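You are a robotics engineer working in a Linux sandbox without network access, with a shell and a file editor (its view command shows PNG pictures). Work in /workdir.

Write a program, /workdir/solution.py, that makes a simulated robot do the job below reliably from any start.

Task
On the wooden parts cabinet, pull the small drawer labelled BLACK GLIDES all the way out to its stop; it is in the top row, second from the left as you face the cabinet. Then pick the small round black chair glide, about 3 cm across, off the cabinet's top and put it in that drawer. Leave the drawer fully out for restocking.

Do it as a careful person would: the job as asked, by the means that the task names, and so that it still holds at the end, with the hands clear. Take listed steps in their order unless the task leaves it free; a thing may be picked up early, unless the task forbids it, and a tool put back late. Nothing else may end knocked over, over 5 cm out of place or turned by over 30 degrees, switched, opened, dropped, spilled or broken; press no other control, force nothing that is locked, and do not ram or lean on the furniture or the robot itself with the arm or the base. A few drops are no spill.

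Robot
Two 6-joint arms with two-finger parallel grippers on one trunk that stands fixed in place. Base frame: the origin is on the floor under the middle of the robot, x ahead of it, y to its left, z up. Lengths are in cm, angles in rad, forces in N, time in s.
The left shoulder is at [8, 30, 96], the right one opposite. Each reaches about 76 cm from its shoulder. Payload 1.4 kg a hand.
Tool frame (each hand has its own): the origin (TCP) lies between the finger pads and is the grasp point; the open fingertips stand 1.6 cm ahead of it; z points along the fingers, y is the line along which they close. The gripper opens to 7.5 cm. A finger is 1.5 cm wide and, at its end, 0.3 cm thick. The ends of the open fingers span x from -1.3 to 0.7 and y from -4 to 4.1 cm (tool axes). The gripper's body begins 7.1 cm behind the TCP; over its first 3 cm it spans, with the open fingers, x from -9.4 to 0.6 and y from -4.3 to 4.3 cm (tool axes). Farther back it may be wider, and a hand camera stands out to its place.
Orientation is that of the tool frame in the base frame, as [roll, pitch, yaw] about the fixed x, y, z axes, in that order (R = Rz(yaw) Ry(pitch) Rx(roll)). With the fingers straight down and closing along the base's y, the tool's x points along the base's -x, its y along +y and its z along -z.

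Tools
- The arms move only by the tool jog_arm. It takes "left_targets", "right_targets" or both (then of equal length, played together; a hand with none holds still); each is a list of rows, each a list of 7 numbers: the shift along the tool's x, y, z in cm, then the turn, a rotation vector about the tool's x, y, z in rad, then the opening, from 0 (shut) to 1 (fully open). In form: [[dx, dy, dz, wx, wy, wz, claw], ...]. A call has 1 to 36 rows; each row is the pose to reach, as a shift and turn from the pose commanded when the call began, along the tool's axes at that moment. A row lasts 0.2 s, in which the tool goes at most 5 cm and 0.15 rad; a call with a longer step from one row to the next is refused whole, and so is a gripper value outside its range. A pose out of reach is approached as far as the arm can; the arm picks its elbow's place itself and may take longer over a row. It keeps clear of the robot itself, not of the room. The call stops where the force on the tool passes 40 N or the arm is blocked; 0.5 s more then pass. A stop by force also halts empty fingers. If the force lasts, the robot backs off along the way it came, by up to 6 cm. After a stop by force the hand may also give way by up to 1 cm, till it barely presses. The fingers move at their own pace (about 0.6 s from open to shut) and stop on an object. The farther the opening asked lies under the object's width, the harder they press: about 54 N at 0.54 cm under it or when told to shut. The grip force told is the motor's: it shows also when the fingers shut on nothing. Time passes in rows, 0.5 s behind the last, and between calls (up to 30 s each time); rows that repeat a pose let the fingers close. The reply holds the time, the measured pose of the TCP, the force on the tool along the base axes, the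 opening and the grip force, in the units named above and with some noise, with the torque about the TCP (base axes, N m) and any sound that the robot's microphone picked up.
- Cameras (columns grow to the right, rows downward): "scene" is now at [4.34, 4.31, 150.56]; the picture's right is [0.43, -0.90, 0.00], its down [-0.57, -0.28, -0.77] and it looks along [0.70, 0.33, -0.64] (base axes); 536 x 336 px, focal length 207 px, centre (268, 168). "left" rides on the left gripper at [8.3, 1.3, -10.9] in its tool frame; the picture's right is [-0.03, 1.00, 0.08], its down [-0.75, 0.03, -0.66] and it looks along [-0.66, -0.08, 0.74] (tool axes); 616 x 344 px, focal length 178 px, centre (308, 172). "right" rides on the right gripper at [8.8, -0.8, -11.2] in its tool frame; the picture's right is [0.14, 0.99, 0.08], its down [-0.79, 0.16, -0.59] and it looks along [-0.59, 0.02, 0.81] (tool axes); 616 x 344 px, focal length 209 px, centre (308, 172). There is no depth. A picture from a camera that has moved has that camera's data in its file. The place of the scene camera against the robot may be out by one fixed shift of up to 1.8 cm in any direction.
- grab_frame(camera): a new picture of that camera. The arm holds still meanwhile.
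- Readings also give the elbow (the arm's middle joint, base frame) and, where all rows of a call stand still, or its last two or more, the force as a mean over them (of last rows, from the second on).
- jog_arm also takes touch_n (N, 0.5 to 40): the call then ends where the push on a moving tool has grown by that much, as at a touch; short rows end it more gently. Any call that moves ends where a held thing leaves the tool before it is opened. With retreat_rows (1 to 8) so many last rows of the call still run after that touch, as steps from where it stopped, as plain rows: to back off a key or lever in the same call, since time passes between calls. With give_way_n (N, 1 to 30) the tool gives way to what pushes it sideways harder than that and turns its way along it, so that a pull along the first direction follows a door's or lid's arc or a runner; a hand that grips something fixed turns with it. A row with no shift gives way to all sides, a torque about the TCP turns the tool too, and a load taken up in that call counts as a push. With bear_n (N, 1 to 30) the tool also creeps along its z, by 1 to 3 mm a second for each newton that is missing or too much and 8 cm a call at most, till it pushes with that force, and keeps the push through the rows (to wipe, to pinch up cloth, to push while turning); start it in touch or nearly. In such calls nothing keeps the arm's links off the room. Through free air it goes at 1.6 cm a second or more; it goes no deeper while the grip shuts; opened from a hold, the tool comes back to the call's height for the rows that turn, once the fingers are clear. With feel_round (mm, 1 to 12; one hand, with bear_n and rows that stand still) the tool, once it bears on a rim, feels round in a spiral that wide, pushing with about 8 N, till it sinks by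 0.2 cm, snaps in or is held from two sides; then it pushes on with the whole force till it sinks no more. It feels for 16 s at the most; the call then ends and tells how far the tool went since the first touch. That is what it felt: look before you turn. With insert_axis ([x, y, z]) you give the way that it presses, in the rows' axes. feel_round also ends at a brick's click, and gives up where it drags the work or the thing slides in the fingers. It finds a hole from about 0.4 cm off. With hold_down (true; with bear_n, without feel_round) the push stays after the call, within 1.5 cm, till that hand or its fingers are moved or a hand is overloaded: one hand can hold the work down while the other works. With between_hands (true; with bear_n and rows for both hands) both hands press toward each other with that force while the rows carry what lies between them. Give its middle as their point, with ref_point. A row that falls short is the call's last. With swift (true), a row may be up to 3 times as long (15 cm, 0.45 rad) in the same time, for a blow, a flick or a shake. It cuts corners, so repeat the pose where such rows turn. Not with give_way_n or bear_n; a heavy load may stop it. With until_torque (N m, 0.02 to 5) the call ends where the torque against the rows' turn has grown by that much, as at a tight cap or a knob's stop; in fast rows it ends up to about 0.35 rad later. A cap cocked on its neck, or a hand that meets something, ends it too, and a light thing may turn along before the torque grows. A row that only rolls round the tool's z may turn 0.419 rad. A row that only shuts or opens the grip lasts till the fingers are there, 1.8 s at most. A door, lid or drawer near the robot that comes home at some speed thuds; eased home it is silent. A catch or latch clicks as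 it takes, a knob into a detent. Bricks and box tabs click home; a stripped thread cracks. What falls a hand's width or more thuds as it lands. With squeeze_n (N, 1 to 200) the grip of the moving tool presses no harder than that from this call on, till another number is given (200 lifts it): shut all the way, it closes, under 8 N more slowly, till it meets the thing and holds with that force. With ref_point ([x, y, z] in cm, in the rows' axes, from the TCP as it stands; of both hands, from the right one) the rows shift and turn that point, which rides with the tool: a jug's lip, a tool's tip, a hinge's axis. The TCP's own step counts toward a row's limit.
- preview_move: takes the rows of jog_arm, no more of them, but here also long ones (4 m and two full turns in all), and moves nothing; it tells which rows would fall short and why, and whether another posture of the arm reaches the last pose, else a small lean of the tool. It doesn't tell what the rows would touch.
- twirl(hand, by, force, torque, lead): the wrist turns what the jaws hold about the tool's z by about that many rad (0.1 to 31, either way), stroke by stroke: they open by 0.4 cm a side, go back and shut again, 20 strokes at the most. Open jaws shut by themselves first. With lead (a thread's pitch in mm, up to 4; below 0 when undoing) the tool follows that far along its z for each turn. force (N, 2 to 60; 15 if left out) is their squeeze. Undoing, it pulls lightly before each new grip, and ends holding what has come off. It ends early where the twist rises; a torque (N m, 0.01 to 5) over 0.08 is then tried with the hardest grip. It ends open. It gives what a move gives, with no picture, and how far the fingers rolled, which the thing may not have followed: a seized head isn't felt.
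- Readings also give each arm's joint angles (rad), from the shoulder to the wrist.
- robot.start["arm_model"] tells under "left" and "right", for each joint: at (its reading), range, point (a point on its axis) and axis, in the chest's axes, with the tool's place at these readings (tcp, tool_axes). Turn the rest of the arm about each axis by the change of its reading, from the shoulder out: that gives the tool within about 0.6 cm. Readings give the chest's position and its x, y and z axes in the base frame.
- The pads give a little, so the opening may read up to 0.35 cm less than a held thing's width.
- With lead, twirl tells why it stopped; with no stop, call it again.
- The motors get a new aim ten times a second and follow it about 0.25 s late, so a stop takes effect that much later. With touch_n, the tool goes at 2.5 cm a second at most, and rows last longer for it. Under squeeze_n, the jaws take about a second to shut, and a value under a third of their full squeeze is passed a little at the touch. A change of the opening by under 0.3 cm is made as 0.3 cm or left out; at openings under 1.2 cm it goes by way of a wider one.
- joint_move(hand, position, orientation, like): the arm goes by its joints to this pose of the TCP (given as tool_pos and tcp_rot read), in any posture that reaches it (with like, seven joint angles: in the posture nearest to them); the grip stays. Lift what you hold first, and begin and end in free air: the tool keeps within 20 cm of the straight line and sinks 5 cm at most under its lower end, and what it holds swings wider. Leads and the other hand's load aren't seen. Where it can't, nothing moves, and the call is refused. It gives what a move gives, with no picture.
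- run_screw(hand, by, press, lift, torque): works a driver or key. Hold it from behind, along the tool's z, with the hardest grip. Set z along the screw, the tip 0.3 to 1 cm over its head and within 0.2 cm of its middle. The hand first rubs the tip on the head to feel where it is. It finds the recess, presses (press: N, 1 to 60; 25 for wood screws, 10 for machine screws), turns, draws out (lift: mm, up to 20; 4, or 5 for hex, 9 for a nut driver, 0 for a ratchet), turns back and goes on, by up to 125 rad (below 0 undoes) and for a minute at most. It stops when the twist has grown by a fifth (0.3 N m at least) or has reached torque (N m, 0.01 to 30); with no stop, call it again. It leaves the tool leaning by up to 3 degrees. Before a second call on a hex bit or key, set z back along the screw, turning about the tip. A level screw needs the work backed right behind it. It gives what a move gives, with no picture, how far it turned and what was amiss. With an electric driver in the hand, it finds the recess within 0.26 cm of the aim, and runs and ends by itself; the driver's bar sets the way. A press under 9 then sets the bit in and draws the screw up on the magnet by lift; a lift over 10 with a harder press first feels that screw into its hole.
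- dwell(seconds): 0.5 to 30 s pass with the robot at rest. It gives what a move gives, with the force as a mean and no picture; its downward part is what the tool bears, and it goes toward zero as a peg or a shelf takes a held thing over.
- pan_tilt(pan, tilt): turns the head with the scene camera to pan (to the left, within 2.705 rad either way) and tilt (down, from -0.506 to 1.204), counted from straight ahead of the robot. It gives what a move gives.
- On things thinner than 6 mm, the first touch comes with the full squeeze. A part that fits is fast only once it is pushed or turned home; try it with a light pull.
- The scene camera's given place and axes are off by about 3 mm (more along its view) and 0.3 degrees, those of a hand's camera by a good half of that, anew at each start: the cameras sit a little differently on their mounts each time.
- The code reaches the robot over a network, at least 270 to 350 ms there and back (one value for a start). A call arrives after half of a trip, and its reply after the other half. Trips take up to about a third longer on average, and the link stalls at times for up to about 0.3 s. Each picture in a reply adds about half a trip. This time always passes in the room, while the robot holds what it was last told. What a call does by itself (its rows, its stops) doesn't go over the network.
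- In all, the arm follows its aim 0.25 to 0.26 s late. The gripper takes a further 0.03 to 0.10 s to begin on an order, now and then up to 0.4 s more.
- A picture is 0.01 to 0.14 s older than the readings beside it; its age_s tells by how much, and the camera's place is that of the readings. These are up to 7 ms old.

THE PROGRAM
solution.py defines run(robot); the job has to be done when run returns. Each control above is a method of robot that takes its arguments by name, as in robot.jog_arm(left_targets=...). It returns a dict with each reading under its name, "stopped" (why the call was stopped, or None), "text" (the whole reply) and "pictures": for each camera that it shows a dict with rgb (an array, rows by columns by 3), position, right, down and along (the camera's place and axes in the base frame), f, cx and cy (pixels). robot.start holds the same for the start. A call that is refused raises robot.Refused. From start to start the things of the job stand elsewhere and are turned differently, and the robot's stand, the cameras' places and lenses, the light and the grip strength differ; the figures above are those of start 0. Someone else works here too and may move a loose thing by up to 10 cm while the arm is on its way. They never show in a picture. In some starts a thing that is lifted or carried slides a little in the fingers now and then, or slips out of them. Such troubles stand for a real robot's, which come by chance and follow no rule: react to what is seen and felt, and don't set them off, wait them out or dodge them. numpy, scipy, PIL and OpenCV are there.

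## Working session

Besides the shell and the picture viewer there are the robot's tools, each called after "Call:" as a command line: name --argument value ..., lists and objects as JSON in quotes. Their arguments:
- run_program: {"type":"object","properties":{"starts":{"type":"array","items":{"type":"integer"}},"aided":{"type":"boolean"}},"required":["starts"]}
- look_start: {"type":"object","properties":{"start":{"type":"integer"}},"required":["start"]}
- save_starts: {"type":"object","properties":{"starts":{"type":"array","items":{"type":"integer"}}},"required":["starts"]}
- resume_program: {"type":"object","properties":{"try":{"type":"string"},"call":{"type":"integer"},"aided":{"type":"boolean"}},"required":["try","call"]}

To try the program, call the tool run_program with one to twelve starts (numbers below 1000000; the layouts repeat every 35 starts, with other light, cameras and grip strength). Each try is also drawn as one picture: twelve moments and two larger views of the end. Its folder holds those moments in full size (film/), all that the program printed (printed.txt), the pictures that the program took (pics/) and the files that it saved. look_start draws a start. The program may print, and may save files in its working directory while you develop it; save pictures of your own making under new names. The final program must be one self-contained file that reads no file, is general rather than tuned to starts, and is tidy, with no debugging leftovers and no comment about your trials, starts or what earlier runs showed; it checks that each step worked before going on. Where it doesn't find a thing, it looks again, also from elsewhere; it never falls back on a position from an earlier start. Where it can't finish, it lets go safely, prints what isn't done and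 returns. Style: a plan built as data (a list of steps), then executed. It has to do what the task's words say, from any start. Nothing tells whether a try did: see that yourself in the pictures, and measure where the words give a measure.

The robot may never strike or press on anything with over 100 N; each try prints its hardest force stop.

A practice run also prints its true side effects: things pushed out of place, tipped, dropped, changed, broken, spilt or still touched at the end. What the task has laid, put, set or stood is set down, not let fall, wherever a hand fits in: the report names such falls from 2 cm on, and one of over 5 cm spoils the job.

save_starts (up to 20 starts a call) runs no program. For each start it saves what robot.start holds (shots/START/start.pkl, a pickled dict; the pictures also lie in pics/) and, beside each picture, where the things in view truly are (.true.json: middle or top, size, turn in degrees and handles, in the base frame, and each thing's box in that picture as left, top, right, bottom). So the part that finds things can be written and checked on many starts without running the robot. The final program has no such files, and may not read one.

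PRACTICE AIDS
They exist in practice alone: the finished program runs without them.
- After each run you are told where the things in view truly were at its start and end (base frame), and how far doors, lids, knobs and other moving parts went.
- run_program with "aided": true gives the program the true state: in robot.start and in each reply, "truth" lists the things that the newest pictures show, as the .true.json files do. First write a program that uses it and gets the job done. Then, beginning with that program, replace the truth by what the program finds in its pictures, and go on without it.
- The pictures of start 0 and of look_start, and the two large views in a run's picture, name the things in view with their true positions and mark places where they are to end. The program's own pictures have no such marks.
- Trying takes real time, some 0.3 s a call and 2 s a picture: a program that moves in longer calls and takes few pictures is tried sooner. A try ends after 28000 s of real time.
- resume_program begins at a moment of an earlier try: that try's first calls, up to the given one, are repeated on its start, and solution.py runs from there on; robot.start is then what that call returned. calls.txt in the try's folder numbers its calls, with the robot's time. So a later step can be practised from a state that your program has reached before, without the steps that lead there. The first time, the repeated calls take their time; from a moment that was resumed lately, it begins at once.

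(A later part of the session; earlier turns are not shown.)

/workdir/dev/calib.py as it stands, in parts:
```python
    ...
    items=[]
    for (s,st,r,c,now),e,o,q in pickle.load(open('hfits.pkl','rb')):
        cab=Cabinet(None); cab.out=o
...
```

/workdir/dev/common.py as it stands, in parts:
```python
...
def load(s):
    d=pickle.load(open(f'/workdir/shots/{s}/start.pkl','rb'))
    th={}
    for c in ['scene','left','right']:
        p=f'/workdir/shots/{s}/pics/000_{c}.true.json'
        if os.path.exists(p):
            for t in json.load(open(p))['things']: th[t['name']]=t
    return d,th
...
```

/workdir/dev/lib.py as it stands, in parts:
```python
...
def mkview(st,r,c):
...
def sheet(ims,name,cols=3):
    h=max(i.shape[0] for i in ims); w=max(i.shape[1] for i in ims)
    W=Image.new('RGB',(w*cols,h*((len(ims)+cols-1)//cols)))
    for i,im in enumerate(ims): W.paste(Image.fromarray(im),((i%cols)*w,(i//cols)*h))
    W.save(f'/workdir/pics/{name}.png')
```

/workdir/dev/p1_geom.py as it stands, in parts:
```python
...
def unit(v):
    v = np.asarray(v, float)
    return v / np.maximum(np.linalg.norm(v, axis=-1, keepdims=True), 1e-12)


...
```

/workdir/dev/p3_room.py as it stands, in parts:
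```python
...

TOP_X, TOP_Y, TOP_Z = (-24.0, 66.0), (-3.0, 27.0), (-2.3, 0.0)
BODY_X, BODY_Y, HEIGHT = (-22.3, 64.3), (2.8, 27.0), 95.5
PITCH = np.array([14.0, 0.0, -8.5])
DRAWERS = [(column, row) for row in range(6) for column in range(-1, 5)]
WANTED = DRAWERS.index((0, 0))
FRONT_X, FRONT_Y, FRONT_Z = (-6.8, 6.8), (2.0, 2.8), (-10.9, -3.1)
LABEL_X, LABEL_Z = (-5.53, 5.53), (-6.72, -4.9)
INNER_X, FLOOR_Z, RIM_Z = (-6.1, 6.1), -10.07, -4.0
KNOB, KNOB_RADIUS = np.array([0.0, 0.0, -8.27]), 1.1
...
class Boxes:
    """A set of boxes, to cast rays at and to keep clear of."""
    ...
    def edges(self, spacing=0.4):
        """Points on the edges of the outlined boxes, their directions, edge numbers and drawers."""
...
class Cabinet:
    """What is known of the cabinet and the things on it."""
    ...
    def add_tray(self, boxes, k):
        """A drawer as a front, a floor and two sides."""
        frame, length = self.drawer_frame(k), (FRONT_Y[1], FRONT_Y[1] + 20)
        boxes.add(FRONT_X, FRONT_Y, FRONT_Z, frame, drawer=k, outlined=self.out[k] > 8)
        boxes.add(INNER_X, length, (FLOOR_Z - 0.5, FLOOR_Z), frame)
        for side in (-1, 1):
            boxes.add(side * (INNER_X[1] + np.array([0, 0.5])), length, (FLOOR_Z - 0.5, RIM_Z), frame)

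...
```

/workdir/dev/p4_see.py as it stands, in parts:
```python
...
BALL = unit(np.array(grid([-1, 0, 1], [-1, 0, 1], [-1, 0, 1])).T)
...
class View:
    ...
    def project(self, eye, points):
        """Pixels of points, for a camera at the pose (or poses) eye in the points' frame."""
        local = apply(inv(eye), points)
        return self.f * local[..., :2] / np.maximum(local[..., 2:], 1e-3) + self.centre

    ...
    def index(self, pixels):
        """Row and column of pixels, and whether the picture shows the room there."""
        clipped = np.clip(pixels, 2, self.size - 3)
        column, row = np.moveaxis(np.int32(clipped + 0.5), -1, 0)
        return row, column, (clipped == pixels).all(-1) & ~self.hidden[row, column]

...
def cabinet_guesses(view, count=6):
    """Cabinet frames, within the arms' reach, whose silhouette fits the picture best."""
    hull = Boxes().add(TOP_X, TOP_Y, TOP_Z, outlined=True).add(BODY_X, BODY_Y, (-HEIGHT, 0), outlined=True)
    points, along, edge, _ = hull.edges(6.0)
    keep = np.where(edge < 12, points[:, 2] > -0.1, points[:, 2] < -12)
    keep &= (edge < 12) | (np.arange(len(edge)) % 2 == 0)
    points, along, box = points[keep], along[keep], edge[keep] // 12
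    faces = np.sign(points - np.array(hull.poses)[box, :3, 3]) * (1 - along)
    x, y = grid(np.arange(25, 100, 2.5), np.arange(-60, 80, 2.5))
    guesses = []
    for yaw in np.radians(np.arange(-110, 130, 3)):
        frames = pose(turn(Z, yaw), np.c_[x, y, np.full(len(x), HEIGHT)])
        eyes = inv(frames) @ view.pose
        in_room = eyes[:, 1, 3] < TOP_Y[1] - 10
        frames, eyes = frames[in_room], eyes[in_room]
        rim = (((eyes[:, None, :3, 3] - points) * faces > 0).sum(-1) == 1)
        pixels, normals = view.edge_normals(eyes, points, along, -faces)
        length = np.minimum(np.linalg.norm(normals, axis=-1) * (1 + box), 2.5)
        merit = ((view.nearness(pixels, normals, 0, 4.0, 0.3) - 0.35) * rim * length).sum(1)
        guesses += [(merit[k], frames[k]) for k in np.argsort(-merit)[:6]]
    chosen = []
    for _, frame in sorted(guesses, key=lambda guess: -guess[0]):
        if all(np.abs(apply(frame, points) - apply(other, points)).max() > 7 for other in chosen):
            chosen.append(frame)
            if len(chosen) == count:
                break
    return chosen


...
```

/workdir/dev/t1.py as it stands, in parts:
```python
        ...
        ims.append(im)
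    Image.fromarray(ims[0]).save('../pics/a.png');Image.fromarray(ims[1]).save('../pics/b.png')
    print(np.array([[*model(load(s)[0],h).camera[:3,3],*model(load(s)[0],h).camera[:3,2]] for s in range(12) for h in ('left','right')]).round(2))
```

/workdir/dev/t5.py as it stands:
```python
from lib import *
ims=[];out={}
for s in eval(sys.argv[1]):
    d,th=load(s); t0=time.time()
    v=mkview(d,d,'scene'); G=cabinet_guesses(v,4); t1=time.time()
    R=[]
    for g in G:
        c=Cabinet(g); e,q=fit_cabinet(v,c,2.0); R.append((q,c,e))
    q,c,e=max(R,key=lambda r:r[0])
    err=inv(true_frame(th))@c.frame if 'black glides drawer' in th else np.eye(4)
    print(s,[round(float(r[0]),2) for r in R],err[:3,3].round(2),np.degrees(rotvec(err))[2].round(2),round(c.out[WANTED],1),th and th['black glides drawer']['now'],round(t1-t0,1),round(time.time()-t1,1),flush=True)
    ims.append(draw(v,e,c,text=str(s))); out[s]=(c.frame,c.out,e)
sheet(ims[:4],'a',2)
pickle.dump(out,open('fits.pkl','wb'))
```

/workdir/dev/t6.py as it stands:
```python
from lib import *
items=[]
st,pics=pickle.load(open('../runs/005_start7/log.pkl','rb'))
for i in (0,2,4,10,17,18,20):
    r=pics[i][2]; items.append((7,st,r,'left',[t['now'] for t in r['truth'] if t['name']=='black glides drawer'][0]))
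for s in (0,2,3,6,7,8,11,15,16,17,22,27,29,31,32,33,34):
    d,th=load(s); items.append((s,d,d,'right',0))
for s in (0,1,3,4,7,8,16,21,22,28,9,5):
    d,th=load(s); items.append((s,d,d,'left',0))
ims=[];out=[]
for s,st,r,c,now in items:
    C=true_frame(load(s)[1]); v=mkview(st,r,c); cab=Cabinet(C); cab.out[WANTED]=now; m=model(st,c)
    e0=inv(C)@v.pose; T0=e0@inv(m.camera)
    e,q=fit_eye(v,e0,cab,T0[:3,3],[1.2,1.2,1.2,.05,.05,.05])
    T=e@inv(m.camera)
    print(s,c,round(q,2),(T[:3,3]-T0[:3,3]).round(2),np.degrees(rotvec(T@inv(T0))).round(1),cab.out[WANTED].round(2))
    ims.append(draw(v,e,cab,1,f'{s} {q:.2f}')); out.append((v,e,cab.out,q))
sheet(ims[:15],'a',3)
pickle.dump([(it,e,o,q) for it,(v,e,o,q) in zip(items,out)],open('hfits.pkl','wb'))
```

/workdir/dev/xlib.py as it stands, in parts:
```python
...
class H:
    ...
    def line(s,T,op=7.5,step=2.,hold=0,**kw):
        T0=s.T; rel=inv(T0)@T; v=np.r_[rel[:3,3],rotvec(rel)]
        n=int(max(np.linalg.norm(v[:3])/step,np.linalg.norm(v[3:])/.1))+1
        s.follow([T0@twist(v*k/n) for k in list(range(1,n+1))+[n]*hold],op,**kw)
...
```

View /workdir/pics/a.png

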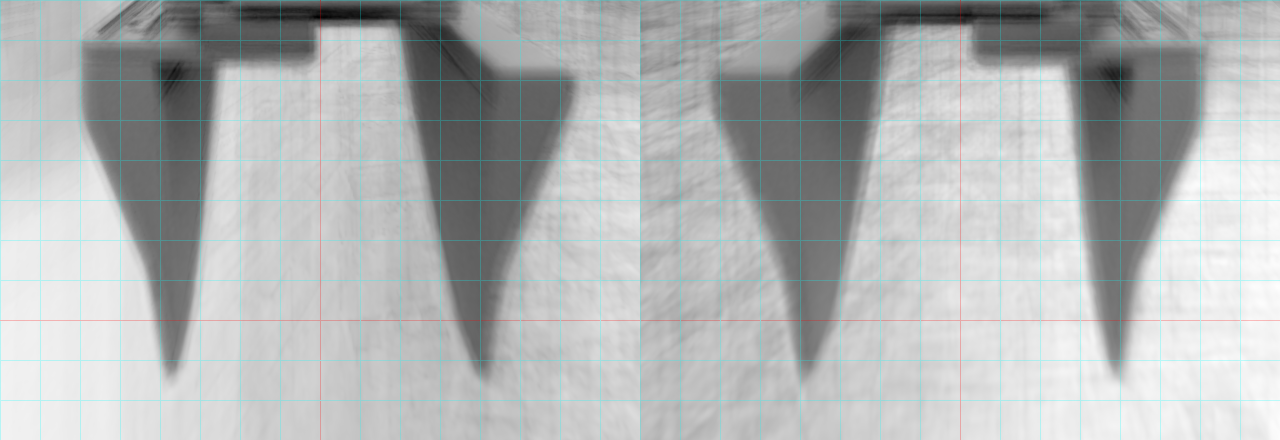

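```bash
cd /workdir/dev; python3 - <<'E'
s=open('p3_room.py').read()
s=s.replace("(-24.0, 66.0), (-3.0, 27.0), (-2.3, 0.0)","(-24.0, 66.0), (-3.15, 26.85), (-2.35, 0.0)").replace("(-22.3, 64.3), (2.8, 27.0), 95.5","(-22.55, 64.55), (2.8, 26.85), 95.3")
s=s.replace("(2.0, 2.8), (-10.9, -3.1)","(2.0, 2.8), (-10.55, -3.0)").replace("(-5.53, 5.53), (-6.72, -4.9)","(-5.55, 5.55), (-6.65, -4.8)")
open('p3_room.py','w').write(s)
s=open('p4_see.py').read()
s=s.replace("np.arange(-110, 130, 3)","np.arange(-180, 180, 3)")
open('p4_see.py','w').write(s)
E
python3 t5.py "range(35)" > o5.txt & python3 t6.py > o6.txt; wait; sed -n '13p;27p' o5.txt; python3 calib.py
cat > t8.py <<'E'
from lib import *
F=pickle.load(open('hfits.pkl','rb'))
def rectv(v,e,o,a,b,na,nb):
    i,j=np.meshgrid(np.arange(na),np.arange(nb)); P=np.array(o)+i[...,None]*np.array(a)+j[...,None]*np.array(b)
    uv=v.project(e,P.reshape(-1,3)).reshape(nb,na,2).astype(np.float32)
    return cv2.remap(v.rgb,uv[...,0],uv[...,1],cv2.INTER_CUBIC)
c=[]
for (s,st,r,cn,now),e,o,q in F:
    v=None
    for k,(col,row) in enumerate(DRAWERS):
        K=KNOB+PITCH*[col,0,row]-o[k]*Y; d=K-e[:3,3]; L=np.linalg.norm(d)
        if L<28 and abs(d[1])/L<.6 and o[k]<.1:
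            v=v or mkview(st,r,cn)
            if v.index(v.project(e,K+BALL*1.5))[2].all():
                b=unit(np.cross(d,Y)); S=50
                im=rectv(v,e,K-2*Y-2*b,Y/S,b/S,6*S,4*S); im=(im*200/np.percentile(im,98)).clip(0,255).astype(np.uint8); ov=im.copy()
                for j in range(7): cv2.line(ov,(j*S,0),(j*S,999),(255,0,0) if j==2 else (0,255,255),1); cv2.line(ov,(0,j*S),(999,j*S),(255,0,0) if j==2 else (0,255,255),1)
                cv2.putText(ov,f'{d[1]/L:.2f}',(4,14),0,.5,(255,255,255),2)
                c.append(cv2.addWeighted(im,.7,ov,.3,0))
sheet(c[:15],'a',5)
(s,st,r,cn,now),e,o,q=F[6]; v=mkview(st,r,cn); cab=Cabinet(None); cab.out=o
B=Boxes(); cab.add_tray(B,WANTED); B.outlined=[True]*4
im=cv2.resize(v.rgb,None,fx=5,fy=5,interpolation=cv2.INTER_CUBIC).clip(0,255).astype(np.uint8)
for p in (v.project(e,B.edges()[0])+.5)*5: cv2.circle(im,(int(p[0]),int(p[1])),1,(0,0,255),-1)
Image.fromarray(im[:800,1050:2300][::-1,::-1]).save('../pics/b.png')
E
python3 t8.py
```

```text
12 [0.95, 0.95, 0.82, 0.89] [-0.52 -0.05  0.08] -0.13 1.8 0.0 2.1 0.7
26 [0.87, 0.71, 0.88, 0.84] [-0.82  0.1   0.49] -0.18 3.0 2.78 2.2 0.8
{'TX0': (-23.94, 0.06), 'TX1': (65.85, -0.15), 'TY0': (-3.18, -0.03), 'TY1': (26.74, -0.11), 'TZ0': (-2.31, 0.04), 'BX0': (-22.7, -0.15), 'BX1': (64.55, 0.0), 'BY0': (2.87, 0.07), 'BY1': (26.73, -0.12), 'H': (-95.2, 0.1), 'LX': (5.59, 0.04), 'LZ0': (-6.64, 0.01), 'LZ1': (-4.74, 0.06), 'FX': (6.76, -0.04), 'FZ0': (-10.49, 0.06), 'FZ1': (-2.95, 0.05), 'FY1': (2.73, -0.07)}Traceback (most recent call last):
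  File "/workdir/dev/t8.py", line 20, in <module>
    sheet(c[:15],'a',5)
    ~~~~~^^^^^^^^^^^^^^
  File "/workdir/dev/lib.py", line 26, in sheet
    h=max(i.shape[0] for i in ims); w=max(i.shape[1] for i in ims)
ValueError: max() iterable argument is empty
```

View /workdir/pics/a.png

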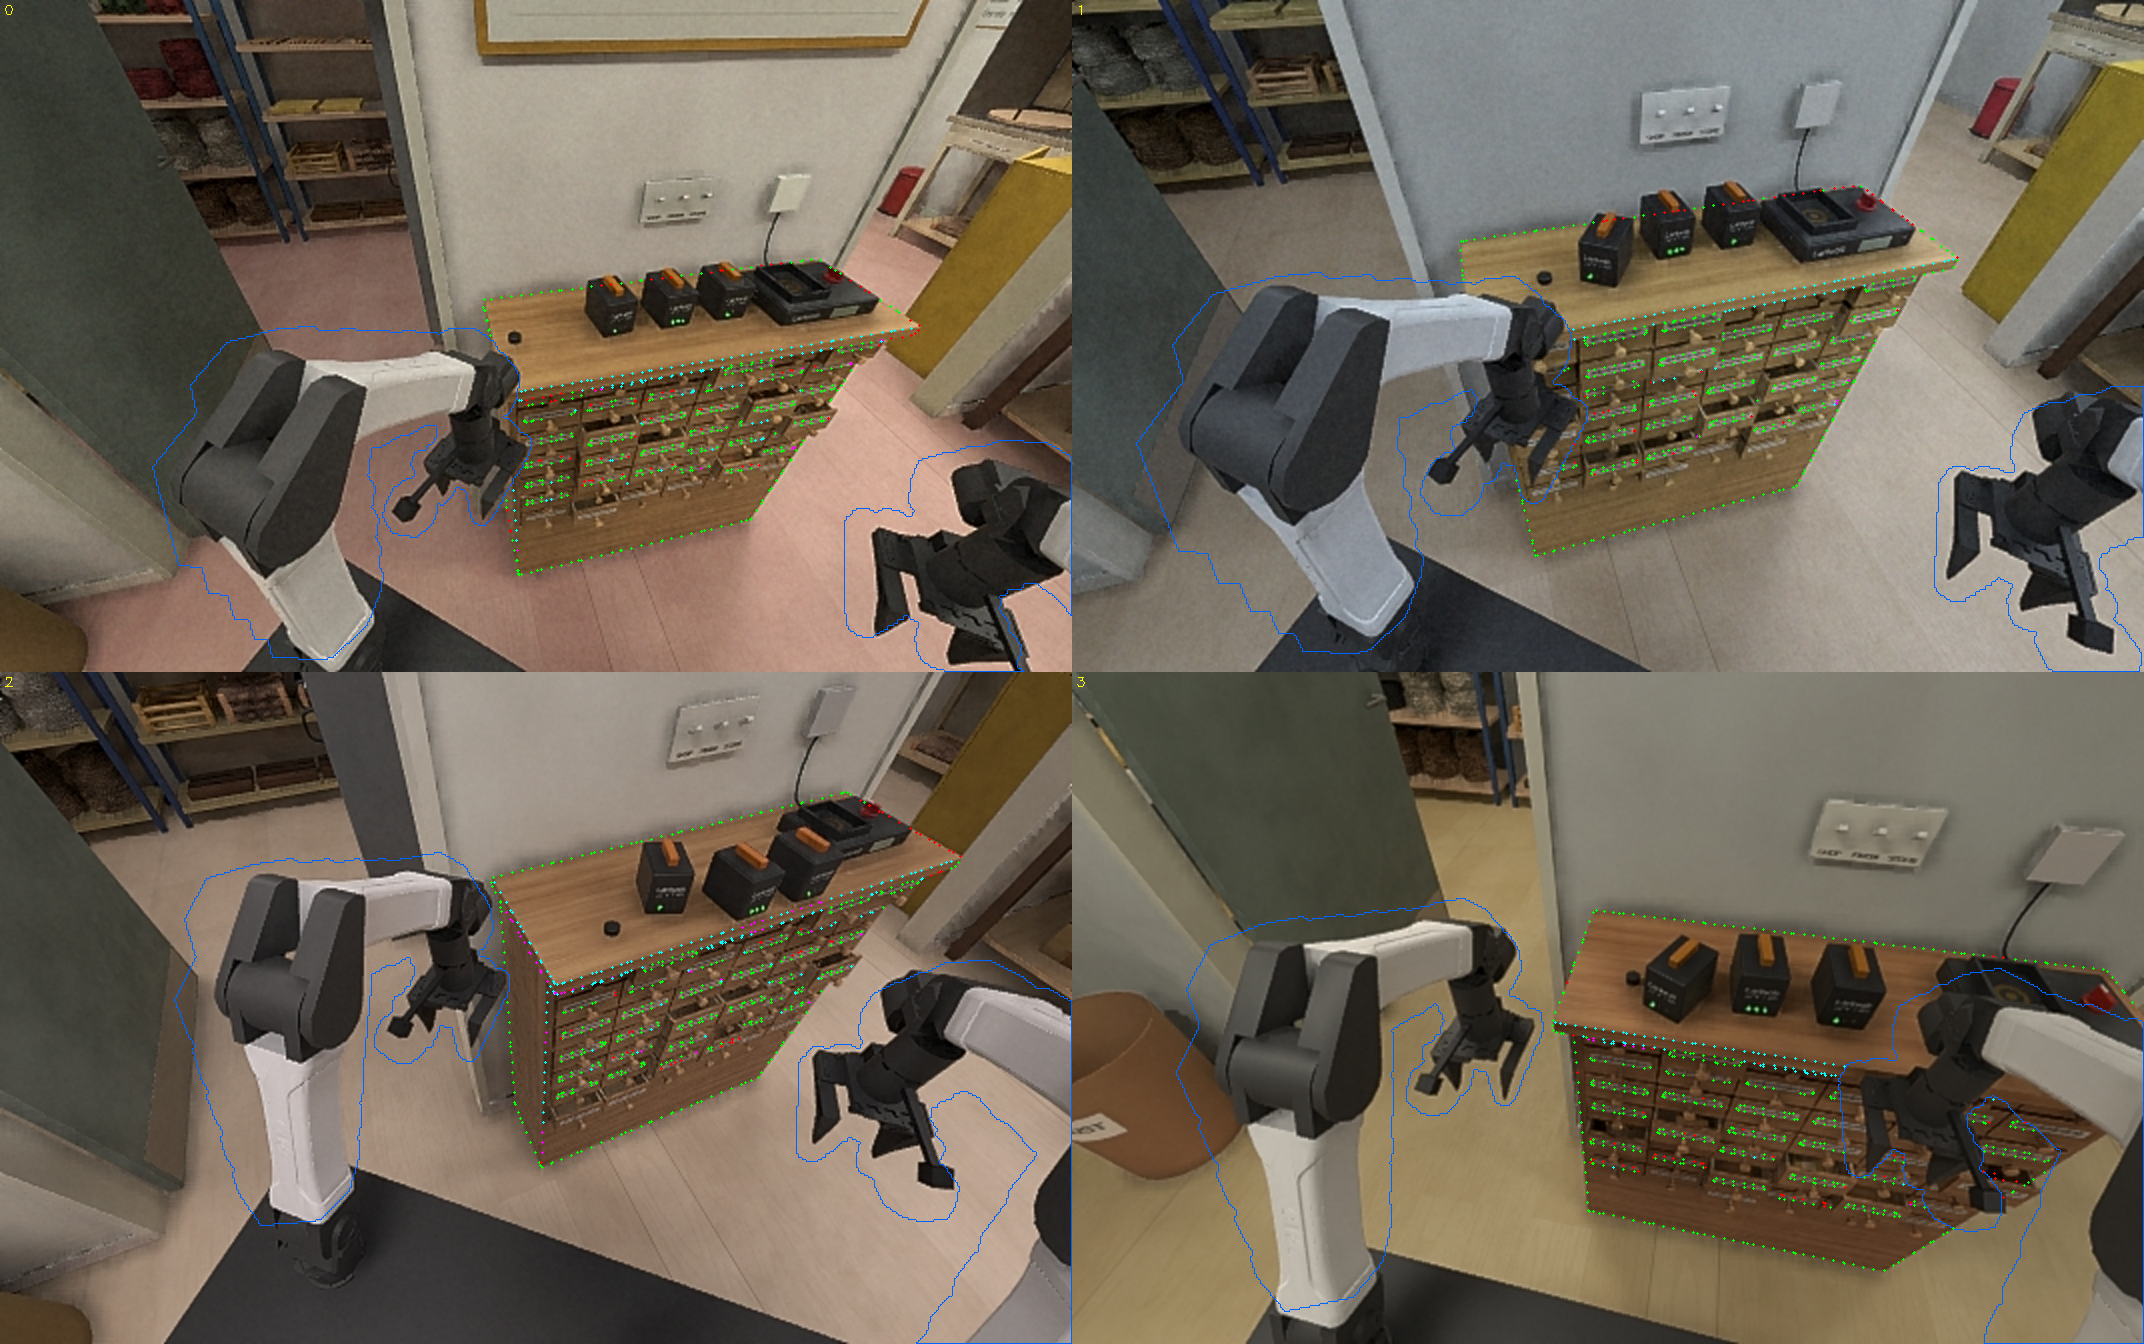

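View /workdir/pics/b.png

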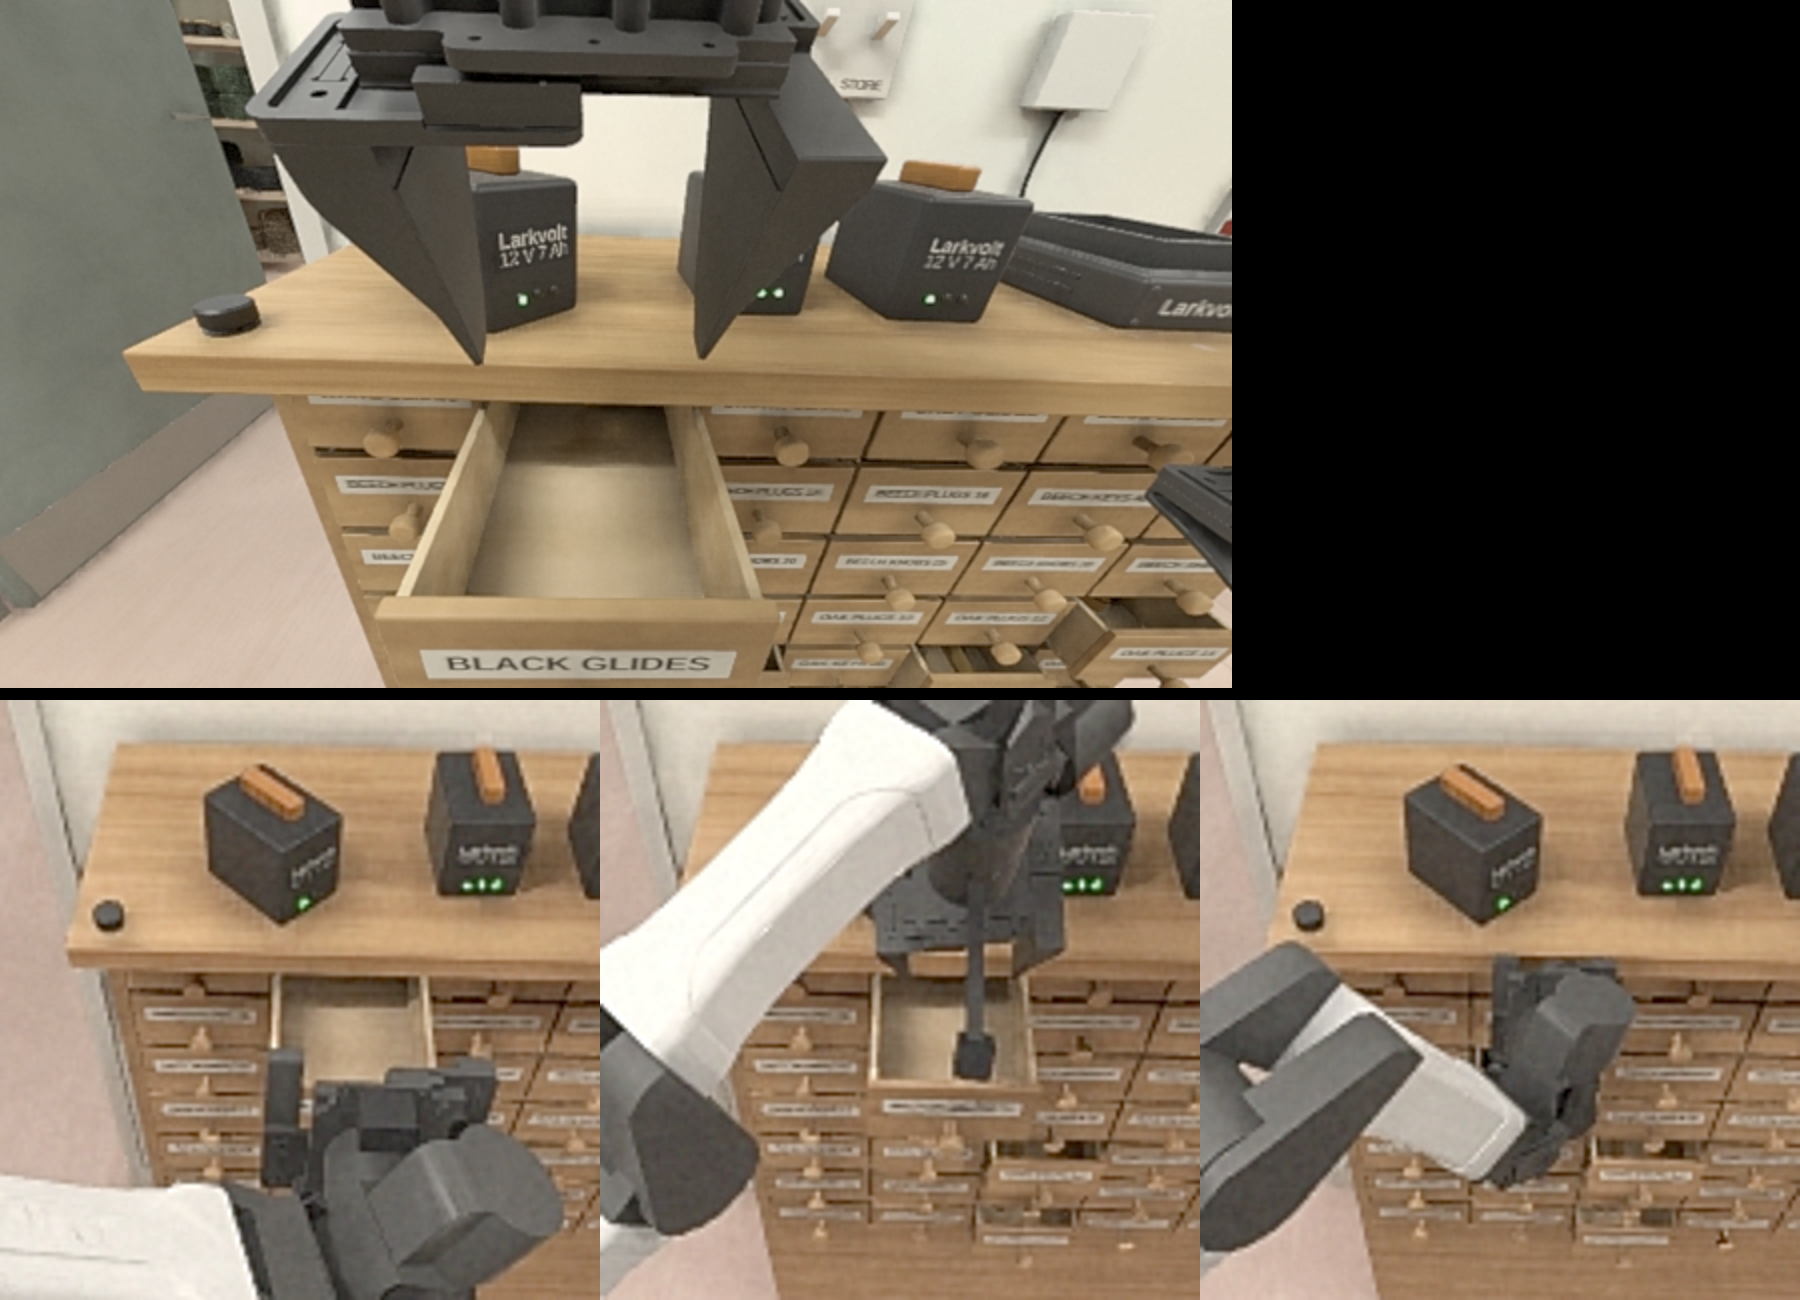

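```bash
cd /workdir/dev; sed -i 's/if L<28 and abs(d\[1\])\/L<.6 and/if L<38 and abs(d[1])\/L<.66 and/; s/sheet(c\[:15\]/sheet(c[:10]/' t8.py; python3 t8.py && python3 -c "
from PIL import Image
a=Image.open('../pics/a.png');b=Image.open('../pics/b.png');W=Image.new('RGB',(1500,1200));W.paste(a,(0,0));W.paste(b,(0,400));W.save('../pics/a.png')"
```

```text
(no output)
```

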